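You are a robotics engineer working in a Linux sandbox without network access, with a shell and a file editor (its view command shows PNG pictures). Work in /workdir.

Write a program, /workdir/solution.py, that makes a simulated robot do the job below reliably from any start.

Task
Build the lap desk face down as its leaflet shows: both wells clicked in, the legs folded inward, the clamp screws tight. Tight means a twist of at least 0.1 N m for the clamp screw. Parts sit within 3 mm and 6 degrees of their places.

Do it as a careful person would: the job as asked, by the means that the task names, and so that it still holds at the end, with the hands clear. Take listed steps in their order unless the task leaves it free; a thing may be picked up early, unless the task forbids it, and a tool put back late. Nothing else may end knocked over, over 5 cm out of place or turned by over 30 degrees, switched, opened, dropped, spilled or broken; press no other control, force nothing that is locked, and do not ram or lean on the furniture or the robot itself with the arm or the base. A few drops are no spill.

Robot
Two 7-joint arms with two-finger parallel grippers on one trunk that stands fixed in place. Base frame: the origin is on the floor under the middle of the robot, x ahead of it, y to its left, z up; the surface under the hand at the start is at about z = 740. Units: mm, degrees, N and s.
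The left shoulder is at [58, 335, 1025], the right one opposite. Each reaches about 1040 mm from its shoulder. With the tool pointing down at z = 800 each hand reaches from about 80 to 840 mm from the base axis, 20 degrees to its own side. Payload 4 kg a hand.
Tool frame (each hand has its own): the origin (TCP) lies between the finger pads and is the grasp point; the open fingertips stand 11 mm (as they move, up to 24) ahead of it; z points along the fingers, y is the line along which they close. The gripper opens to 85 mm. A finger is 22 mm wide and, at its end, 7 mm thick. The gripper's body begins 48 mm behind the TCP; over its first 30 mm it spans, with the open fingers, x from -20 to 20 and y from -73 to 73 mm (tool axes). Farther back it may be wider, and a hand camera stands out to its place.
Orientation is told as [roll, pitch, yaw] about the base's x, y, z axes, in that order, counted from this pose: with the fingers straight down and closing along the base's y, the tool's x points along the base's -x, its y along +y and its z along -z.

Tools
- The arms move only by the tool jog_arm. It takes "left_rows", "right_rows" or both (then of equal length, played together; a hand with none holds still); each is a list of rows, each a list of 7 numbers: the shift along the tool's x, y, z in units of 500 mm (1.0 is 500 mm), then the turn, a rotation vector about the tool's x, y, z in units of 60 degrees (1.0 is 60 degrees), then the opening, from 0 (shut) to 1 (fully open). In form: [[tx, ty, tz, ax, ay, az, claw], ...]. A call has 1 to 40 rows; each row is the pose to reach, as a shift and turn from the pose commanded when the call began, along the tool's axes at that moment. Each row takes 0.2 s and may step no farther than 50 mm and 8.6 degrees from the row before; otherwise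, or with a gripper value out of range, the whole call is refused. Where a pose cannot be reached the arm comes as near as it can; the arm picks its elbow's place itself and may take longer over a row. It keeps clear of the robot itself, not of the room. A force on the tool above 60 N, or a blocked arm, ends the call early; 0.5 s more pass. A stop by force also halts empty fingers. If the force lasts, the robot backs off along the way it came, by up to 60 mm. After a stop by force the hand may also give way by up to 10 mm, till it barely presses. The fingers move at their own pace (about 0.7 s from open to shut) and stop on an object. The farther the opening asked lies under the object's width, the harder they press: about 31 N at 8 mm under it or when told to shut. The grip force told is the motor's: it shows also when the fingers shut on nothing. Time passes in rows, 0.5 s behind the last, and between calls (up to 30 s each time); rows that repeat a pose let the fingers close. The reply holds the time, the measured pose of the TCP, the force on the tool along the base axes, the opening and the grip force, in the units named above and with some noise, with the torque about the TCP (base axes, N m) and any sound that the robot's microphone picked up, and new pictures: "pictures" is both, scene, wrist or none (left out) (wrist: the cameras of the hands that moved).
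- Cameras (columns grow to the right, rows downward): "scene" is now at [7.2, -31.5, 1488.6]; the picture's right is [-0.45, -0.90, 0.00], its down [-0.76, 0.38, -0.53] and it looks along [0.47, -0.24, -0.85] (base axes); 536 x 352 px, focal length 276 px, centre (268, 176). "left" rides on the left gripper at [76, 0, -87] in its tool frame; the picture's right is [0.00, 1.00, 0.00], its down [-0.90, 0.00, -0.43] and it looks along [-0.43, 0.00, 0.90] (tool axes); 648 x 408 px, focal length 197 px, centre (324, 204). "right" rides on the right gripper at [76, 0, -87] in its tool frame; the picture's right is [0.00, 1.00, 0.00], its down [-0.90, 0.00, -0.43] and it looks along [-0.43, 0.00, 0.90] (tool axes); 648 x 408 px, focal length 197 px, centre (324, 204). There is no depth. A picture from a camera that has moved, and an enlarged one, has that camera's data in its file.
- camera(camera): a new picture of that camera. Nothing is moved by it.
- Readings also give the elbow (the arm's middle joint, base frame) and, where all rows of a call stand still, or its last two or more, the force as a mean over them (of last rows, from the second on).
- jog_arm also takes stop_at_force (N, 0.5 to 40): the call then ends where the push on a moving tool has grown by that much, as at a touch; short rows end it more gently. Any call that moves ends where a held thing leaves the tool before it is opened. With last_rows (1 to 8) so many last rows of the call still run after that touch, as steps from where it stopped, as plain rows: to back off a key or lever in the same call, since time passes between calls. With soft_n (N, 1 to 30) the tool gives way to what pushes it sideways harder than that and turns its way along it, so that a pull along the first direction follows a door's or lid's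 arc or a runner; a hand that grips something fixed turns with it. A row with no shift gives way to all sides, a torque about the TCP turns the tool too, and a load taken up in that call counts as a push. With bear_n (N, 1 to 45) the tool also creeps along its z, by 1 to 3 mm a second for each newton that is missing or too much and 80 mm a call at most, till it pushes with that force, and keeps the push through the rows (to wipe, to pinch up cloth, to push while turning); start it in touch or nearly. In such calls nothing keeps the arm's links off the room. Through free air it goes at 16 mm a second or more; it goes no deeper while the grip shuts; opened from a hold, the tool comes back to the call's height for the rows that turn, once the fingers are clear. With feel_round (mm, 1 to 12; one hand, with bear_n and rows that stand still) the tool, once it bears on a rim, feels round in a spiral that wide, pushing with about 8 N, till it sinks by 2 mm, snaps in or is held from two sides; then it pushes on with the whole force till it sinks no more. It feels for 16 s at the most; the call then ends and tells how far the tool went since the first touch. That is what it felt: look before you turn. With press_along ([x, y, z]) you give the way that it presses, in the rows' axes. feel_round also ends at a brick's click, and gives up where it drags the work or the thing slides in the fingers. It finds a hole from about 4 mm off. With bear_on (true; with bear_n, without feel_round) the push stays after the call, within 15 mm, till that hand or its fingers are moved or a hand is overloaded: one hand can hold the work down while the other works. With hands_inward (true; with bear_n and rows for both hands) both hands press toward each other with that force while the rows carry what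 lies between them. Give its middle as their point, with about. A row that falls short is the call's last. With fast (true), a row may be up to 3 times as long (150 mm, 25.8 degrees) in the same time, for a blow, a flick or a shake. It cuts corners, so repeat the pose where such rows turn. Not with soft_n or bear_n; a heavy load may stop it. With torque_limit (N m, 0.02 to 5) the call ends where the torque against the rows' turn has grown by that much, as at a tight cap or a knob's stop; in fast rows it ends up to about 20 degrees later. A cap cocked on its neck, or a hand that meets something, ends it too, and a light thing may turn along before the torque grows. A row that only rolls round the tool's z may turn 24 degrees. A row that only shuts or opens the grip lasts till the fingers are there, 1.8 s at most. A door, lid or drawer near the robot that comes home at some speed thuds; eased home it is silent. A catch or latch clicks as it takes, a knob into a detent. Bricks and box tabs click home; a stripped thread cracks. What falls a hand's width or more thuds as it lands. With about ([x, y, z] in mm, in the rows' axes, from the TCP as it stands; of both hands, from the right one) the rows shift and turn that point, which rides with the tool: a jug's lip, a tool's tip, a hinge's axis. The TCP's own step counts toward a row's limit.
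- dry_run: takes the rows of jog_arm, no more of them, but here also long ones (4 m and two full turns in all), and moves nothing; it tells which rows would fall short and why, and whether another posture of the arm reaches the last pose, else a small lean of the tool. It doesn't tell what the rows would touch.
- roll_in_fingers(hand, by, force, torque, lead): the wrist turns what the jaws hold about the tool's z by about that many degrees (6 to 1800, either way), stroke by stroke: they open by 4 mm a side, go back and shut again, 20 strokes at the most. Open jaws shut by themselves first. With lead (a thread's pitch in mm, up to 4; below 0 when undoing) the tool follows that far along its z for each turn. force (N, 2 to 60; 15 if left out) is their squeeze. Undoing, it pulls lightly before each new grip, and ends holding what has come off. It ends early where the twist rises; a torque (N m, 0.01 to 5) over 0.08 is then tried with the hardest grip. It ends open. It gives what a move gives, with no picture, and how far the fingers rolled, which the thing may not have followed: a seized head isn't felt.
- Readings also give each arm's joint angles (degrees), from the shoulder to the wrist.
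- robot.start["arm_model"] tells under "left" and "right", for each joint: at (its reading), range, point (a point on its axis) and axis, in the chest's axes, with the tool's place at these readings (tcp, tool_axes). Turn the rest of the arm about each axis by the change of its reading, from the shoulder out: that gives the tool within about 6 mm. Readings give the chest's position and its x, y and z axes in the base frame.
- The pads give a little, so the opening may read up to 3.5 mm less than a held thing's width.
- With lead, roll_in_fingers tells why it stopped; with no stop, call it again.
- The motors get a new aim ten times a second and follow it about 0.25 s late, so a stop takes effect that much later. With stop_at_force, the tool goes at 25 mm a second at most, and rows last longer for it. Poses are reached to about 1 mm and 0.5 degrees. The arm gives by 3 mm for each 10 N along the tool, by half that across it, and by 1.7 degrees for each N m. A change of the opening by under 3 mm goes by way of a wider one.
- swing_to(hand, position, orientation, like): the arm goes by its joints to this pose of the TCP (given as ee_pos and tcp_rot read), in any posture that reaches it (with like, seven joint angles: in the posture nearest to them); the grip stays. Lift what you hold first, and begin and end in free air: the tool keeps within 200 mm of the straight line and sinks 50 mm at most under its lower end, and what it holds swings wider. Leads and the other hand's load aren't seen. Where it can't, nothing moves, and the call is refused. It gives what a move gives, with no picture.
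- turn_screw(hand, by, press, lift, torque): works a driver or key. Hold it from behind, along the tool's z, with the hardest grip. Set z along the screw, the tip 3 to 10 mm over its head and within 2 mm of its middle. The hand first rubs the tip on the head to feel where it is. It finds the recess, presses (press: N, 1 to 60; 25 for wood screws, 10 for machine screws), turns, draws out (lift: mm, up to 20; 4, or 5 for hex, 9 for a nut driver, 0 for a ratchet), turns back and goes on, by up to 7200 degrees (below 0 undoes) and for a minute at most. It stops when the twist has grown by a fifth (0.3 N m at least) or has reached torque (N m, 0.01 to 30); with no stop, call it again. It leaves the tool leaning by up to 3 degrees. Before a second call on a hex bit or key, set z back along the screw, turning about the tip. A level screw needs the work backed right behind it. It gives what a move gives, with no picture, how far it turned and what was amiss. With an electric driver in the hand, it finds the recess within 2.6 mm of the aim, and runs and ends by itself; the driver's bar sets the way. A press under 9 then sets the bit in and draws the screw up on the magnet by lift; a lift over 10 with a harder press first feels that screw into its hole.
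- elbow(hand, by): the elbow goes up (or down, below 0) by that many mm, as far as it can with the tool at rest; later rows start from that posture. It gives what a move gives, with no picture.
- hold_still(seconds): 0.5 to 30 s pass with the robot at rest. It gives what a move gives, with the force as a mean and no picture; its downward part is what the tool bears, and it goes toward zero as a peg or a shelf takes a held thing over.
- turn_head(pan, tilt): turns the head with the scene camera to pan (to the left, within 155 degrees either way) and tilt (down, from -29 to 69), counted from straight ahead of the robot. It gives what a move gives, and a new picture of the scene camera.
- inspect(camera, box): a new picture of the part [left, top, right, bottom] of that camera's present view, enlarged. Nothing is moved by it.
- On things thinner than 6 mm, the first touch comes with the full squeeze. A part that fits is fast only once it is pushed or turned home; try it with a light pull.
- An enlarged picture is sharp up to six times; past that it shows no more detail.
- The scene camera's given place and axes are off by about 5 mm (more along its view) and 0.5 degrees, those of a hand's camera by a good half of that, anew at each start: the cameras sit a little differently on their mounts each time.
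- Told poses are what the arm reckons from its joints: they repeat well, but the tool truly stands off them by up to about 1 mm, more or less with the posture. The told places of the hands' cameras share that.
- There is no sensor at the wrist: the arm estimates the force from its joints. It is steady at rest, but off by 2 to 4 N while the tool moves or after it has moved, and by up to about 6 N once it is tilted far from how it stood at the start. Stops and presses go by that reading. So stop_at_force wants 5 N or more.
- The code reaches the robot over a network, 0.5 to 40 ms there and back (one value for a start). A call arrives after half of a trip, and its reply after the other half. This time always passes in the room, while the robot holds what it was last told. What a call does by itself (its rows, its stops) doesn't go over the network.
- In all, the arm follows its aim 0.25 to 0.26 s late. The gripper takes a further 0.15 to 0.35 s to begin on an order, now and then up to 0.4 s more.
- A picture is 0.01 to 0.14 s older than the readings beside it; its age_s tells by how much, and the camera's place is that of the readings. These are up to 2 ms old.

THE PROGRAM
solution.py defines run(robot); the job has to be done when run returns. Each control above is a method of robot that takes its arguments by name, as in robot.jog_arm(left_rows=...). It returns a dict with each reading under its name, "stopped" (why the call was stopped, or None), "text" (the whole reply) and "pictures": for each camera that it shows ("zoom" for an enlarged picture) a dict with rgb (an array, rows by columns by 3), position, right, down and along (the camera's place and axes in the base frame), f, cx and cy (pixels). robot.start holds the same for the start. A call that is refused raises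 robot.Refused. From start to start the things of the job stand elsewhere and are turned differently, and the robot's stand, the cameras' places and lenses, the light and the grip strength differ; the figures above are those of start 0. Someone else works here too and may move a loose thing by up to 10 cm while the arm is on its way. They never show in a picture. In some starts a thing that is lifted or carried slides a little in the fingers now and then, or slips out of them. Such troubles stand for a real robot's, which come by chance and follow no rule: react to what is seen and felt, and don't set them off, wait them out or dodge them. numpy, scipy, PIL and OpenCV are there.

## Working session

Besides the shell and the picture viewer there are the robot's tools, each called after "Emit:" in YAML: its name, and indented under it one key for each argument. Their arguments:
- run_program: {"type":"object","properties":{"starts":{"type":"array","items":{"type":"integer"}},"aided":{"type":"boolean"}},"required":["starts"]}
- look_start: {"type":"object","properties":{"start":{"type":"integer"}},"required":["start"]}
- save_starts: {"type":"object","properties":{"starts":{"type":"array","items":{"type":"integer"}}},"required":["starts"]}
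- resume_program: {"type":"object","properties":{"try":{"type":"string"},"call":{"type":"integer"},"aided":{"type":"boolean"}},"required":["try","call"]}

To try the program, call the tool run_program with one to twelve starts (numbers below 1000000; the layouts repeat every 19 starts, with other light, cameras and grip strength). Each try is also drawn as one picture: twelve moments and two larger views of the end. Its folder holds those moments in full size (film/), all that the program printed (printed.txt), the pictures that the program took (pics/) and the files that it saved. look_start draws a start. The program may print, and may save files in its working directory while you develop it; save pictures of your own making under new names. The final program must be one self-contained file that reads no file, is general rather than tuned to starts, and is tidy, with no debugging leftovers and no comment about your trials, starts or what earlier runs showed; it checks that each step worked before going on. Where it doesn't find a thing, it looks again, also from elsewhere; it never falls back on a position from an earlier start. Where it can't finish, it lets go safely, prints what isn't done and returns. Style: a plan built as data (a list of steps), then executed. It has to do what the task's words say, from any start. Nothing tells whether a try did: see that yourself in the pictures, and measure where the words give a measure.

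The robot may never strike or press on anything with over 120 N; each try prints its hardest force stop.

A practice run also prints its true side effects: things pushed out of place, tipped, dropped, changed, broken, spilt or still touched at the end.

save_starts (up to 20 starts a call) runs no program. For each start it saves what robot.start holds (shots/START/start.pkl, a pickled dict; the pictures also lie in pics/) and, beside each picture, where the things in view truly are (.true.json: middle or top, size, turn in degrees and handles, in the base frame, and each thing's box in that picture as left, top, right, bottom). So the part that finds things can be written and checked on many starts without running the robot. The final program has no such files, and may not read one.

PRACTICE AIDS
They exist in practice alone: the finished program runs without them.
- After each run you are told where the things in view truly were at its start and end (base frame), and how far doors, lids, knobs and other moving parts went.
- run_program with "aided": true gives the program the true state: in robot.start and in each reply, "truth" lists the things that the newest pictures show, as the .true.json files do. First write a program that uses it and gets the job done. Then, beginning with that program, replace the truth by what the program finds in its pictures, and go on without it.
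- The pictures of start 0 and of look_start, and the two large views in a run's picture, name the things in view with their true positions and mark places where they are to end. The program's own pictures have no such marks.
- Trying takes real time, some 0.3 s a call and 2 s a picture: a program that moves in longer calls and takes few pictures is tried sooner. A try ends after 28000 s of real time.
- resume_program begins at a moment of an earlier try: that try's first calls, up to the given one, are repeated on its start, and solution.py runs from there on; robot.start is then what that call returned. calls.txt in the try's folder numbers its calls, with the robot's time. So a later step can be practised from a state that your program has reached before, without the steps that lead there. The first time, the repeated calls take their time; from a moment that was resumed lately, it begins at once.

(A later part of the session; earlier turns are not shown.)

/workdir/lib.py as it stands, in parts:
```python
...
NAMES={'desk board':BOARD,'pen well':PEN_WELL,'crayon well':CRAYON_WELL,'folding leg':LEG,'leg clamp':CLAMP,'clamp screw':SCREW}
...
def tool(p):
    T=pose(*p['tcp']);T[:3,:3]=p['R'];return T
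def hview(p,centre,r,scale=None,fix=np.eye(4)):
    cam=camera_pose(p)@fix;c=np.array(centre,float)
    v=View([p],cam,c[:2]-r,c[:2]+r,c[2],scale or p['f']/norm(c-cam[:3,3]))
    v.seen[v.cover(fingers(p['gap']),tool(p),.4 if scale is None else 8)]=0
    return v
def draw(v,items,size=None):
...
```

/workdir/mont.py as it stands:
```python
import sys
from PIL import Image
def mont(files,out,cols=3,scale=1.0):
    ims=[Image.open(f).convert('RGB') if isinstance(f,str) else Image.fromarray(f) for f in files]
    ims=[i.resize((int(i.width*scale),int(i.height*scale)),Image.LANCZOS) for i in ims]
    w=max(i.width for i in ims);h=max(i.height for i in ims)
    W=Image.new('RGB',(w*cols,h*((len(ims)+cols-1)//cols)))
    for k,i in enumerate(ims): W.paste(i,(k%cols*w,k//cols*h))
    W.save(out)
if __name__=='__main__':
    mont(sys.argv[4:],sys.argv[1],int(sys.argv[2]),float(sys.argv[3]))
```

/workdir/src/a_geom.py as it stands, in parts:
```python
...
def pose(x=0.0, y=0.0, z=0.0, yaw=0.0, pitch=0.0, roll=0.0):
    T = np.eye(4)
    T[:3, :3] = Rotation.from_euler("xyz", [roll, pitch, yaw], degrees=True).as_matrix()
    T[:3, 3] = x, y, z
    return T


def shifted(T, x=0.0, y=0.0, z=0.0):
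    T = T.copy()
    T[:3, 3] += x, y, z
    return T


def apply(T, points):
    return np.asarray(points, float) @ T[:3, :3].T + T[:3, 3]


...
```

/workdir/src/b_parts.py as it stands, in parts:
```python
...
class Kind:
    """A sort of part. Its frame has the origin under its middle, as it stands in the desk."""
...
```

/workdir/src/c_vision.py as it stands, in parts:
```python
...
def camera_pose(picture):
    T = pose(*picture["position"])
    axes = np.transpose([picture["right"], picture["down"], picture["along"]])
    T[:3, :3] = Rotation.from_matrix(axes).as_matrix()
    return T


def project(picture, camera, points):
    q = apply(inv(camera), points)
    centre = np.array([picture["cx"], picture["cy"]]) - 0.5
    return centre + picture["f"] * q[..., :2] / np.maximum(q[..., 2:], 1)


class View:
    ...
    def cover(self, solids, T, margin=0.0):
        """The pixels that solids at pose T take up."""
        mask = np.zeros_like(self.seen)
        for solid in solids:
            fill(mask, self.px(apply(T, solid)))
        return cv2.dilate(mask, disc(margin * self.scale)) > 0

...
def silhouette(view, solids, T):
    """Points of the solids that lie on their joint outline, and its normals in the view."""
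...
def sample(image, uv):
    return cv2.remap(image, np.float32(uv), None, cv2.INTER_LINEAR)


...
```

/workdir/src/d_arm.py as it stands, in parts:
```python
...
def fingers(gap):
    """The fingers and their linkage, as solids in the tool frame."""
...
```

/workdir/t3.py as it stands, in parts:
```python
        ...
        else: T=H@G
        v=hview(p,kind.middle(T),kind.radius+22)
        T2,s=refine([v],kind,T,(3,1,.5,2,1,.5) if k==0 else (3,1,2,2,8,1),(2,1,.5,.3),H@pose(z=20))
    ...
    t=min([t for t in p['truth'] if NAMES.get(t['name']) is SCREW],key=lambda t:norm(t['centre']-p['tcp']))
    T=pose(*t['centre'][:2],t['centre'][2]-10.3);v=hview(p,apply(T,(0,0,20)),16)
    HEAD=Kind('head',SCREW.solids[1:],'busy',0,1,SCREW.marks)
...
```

View /workdir/v/a.png

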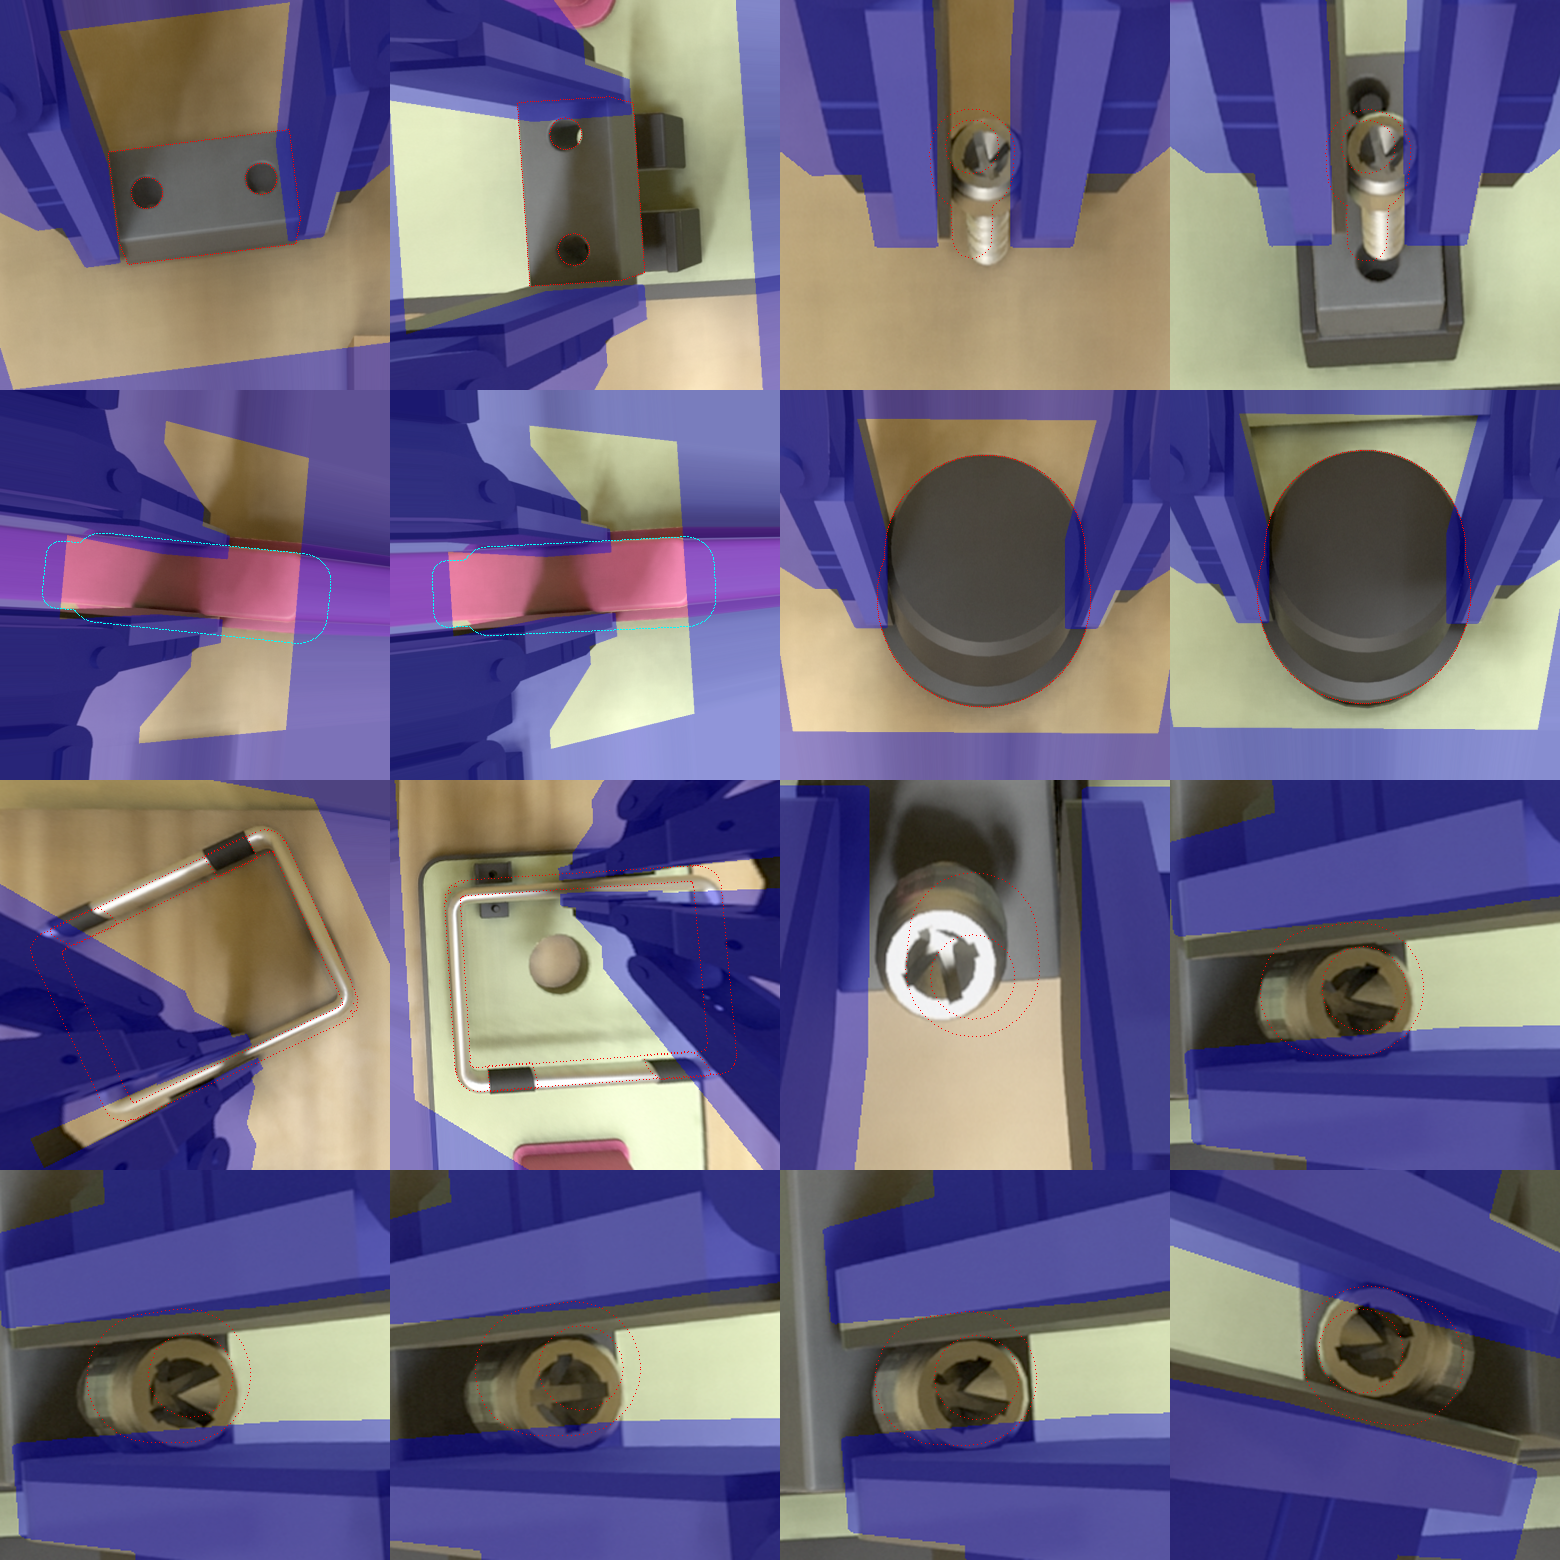

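```bash
cd /workdir && sed -i 's/kind.radius+22)/kind.radius+12,fix=C)/; s/(0,0,20)),16)/(0,0,20)),12,fix=C)/' t3.py && sed -i 's/],390))/],300))/g' t3.py && python3 t3.py
```

```text
[(array([ 399.4, -108.8,  950. ]), 197), (array([ 336. , -108.8,  899.8]), 197), (array([ 335.7, -108.5,  899.8]), 197), (array([ 336.6, -109.3,  899.7]), 197)]
[ 335.76 -109.07  740.    -93.6     0.06   -0.01] [-2.16  0.2   1.73  0.2  -0.1  -0.21] 0.9013871550559998
cl 0 [-0.45 -0.71 26.  ] [ 0.  0. -0.] 0.94 0.04
cl 1 [-0.7  -0.54 26.64] [-0.13  0.11 -0.19] 0.9 0.04
cl 2 [-0.13  0.01 25.1 ] [-0.14  0.83 -0.21] 0.83 0.04
sc 0 [ 0.96 -0.27 41.15] [-0.  0.  0.] 0.44 0.02
sc 1 [ 0.33 -0.39 41.53] [-0.06 -3.12 -0.26] 0.59 0.02
sc 2 [ 0.58 -0.12 40.96] [-0.11 -2.69 -0.31] 0.68 0.01
cr 0 [ 1.8   0.26 36.06] [0. 0. 0.] 0.96 0.09
cr 1 [ 2.27 -0.48 36.5 ] [-0.17 -1.64  0.48] 0.93 0.09
cr 2 [ 2.58 -0.27 36.61] [-0.07 -1.98  0.07] 0.98 0.09
pen 0 [ 0.19 -0.47 36.16] [ 0.  0. -0.] 0.94 0.05
pen 1 [-0.16 -0.4  36.01] [ 0.11 -0.24  0.09] 0.91 0.05
pen 2 [ 0.38 -0.77 36.22] [ 0.14 -0.47 -0.  ] 0.94 0.05
leg 0 [-0.65 59.98 26.07] [ 0.  0. -0.] 0.69 0.04
leg 1 [-0.49 60.09 26.33] [-0.11  0.02 -0.08] 0.78 0.05
leg 2 [-0.05 59.93 26.91] [ 0.05  0.07 -0.16] 0.83 0.05
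0/a 66.0 9.8 0.19 0.4 [-0.3  -1.41] | /b0 -69.0 35.9 0.16 0.28 [-0.18  0.12] | /b1 52.0 4.5 0.24 0.38 [-0.58  0.51] | /b2 173.0 -4.0 0.04 0.28 [-0.85 -0.09] | /b3 -69.0 27.7 0.15 0.33 [0.06 0.39] | c00 -109.0 7.3 0.22 0.38 [-0.11 -0.5 ] | c01 -142.0 7.0 0.13 0.41 [-0.34 -0.78] | c02 180.0 10.5 0.07 0.33 [-0.35 -0.63] | c03 141.0 -5.1 0.12 0.36 [-0.48 -0.5 ] | c04 101.0 -7.8 0.11 0.39 [-0.7  0.5] | c05 62.0 -10.9 0.25 0.43 [-0.22  0.05] | sc4 66.0 2.0 0.22 0.31 [ 0.38 -1.19] | /q0 -34.0 -23.7 0.09 0.48 [-0.4   0.32] | /q1 -42.0 8.1 0.17 0.43 [-0.28  0.01] | /q2 -50.0 12.9 0.22 0.42 [ 0.18 -0.2 ] | /q3 -52.0 11.5 0.21 0.46 [-0.28  0.36] | 
```

View /workdir/v/a.png

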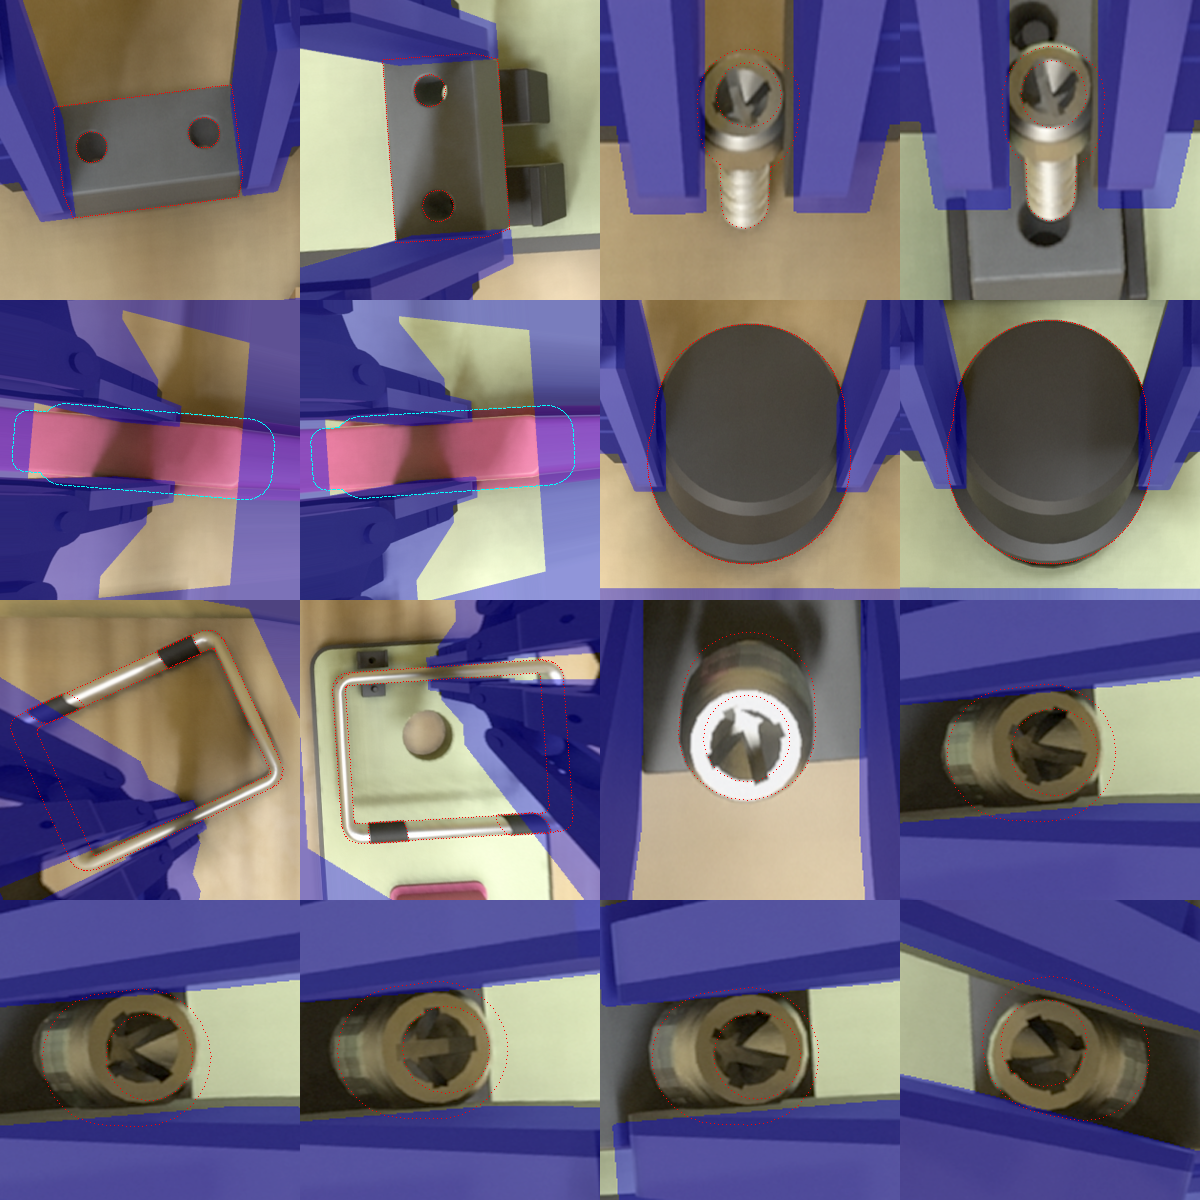

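```bash
cd /workdir && cat > t4.py <<'E'
from lib import *
from scipy.optimize import minimize
L=lambda f:pickle.load(open(f'runs/{f}.pkl','rb'))
C=pose(-2.0,0.2,1.73,0.2,-0.1,-0.21)
ps=[L(f'005_start0/sc{k}') for k in range(3)]+[L('006_start0/sc0'),L('006_start0/sc2'),L('008_start0/a')]
ims=[]
for p in ps:
    t=min([t for t in p['truth'] if NAMES.get(t['name']) is SCREW],key=lambda t:norm(t['centre']-p['tcp']));print(t,p['tcp'],p['gap'])
    cam=camera_pose(p)@C;uv=project(p,cam,np.array(t['centre'],float));d=apply(inv(cam),t['centre'])
    s=20/(p['f']/d[2]);print('ray from vertical',np.degrees(np.arccos((cam[2,3]-t['centre'][2])/norm(d))))
    im=cv2.warpAffine(p['rgb'],np.array([[s,0,180-s*uv[0]],[0,s,250-s*uv[1]]]),(360,500),flags=cv2.INTER_CUBIC)
    im=np.uint8((im/255)**.7*255);im[::20,::20]=(255,0,0);im[1::20,::20]=(255,0,0);im[::100,::4]=(0,0,255)
    ims.append(im)
mont(ims,'v/a.png',3,1)
E
python3 t4.py
```

```text
{'name': 'clamp screw', 'centre': [503.0, 0.0, 751.0], 'size': [11.0, 11.0, 21.0], 'yaw': 69.0, 'tilt': 0, 'foot_top_z': [740.0, 761.0]} [502.4 -30.7 804.6] 84.9
ray from vertical 17.906075165104888
{'name': 'clamp screw', 'centre': [503.0, 0.0, 751.0], 'size': [11.0, 11.0, 21.0], 'yaw': 69.0, 'tilt': 0, 'foot_top_z': [740.0, 761.0]} [503.6  50.6 799.3] 84.9
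ray from vertical 43.41800615710656
{'name': 'clamp screw', 'centre': [503.0, 0.0, 751.0], 'size': [11.0, 11.0, 21.0], 'yaw': 69.0, 'tilt': 0, 'foot_top_z': [740.0, 761.0]} [552.1   8.9 800.6] 84.9
ray from vertical 42.64374097166324
{'name': 'clamp screw', 'centre': [503.0, 0.0, 751.0], 'size': [11.0, 11.0, 21.0], 'yaw': 69.0, 'tilt': 2, 'foot_top_z': [740.0, 761.0]} [502.7  -0.6 781.1] 10.5
ray from vertical 32.620491334632035
{'name': 'clamp screw', 'centre': [397.0, 40.0, 785.0], 'size': [11.0, 11.0, 21.0], 'yaw': 69.0, 'tilt': 1, 'foot_top_z': [775.0, 796.0]} [397.1  39.4 815.7] 10.5
ray from vertical 32.65295186773441
{'name': 'clamp screw', 'centre': [397.0, 40.0, 769.0], 'size': [11.0, 11.0, 21.0], 'yaw': 66.0, 'tilt': 0, 'foot_top_z': [759.0, 780.0]} [397.   39.6 796.5] 19.2
ray from vertical 33.95570503938896
```

View /workdir/v/a.png

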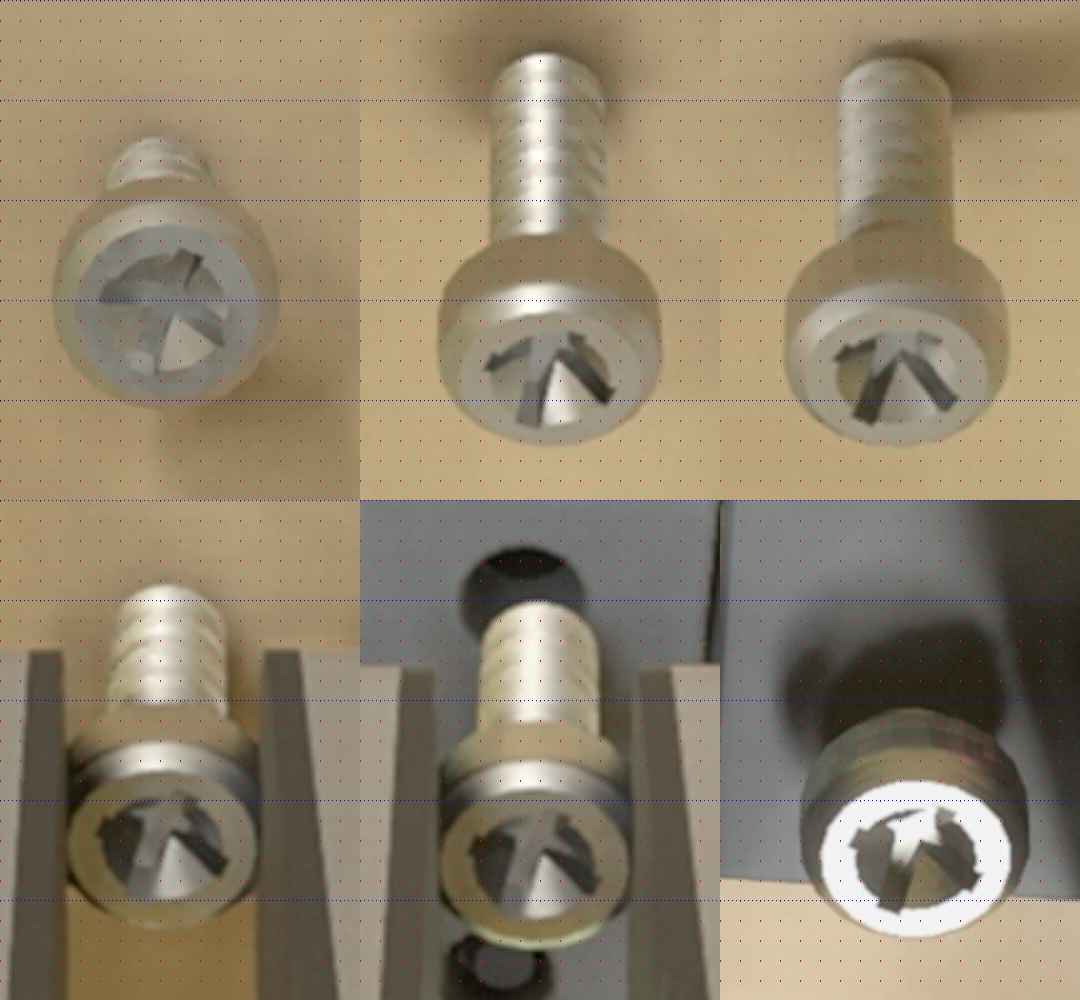

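```bash
cd /workdir && cat > t4.py <<'E'
from lib import *
from scipy.optimize import minimize
L=lambda f:pickle.load(open(f'runs/{f}.pkl','rb'))
C=pose(-2.0,0.2,1.73,0.2,-0.1,-0.21)
ps=[L(f'005_start0/sc{k}') for k in range(3)]+[L('006_start0/sc0'),L('006_start0/sc2'),L('008_start0/a'),L('008_start0/b1')]
def ring(*rs):
    a=np.linspace(0,2*np.pi,48,endpoint=False);return np.vstack([np.c_[r*np.cos(a),r*np.sin(a),0*a+z] for r,z in rs])
def kind(x,head=False):
    rs,rt,rh,z0,z1,H,rtop,rr=x
    s=[ring((rt,0),(rs,rs-rt),(rs,z0)),ring((rh,z0),(rh,z1),(rtop,H))]
    return Kind('s',s[head:],'busy',0,1,[[ring((rtop,H))],[ring((rr,H))]])
x=np.array([3,2.4,5.25,16,19.2,20.6,4.35,2.9]);D=[]
for i,p in enumerate(ps):
    t=min([t for t in p['truth'] if NAMES.get(t['name']) is SCREW],key=lambda t:norm(t['centre']-p['tcp']))
    T=pose(*t['centre'][:2],740 if i<4 else t['centre'][2]-10.5);v=hview(p,apply(T,(0,0,12)),14,12,fix=C);v.seen[:]=1;v.seen[v.cover(fingers(p['gap']),tool(p),.6)]=0
    g=np.sqrt(sum((ndimage.gaussian_filter(np.log(v.rgb+20),(1.5,1.5,0),order=o)**2).sum(2) for o in((1,0,0),(0,1,0))))**.5*v.seen
    D.append([v,T,np.float32(g),i>4])
def val(k,d,T):
    v,_,g,_=d;return sum(sample(g,v.px(apply(T,silhouette(v,s,T)[0]))[None]).mean()*w for s,w in zip(k.outlines,(2,1,1)))
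for it in range(4):
    for d in D:
        k=kind(x,d[3]);r=(1.6,.4,.2,.1)[it]
        d[1]=max((shifted(d[1],a,b) for a in np.linspace(-r,r,17 if it==0 else 7) for b in np.linspace(-r,r,17 if it==0 else 7)),key=lambda T:val(k,d,T))
    for j in range(8):
        def f(y):
            ks=[kind(y,h) for h in(0,1)];return sum(val(ks[d[3]],d,d[1]) for d in D)
        x=max((x+np.eye(8)[j]*e for e in np.linspace(-.4,.4,9)/(1+it/2)),key=f)
    print(x)
mont([draw(d[0],[(kind(x,d[3]),d[1])]) for d in D],'v/a.png',4,1)
E
python3 t4.py
```

```text
[ 2.9   2.    5.25 16.1  19.5  20.6   4.35  2.8 ]
[ 2.9   2.    5.32 16.3  19.37 20.6   4.35  2.87]
[ 2.85  2.    5.37 16.4  19.32 20.65  4.35  2.87]
[ 2.85  2.    5.37 16.4  19.32 20.65  4.35  2.83]
```

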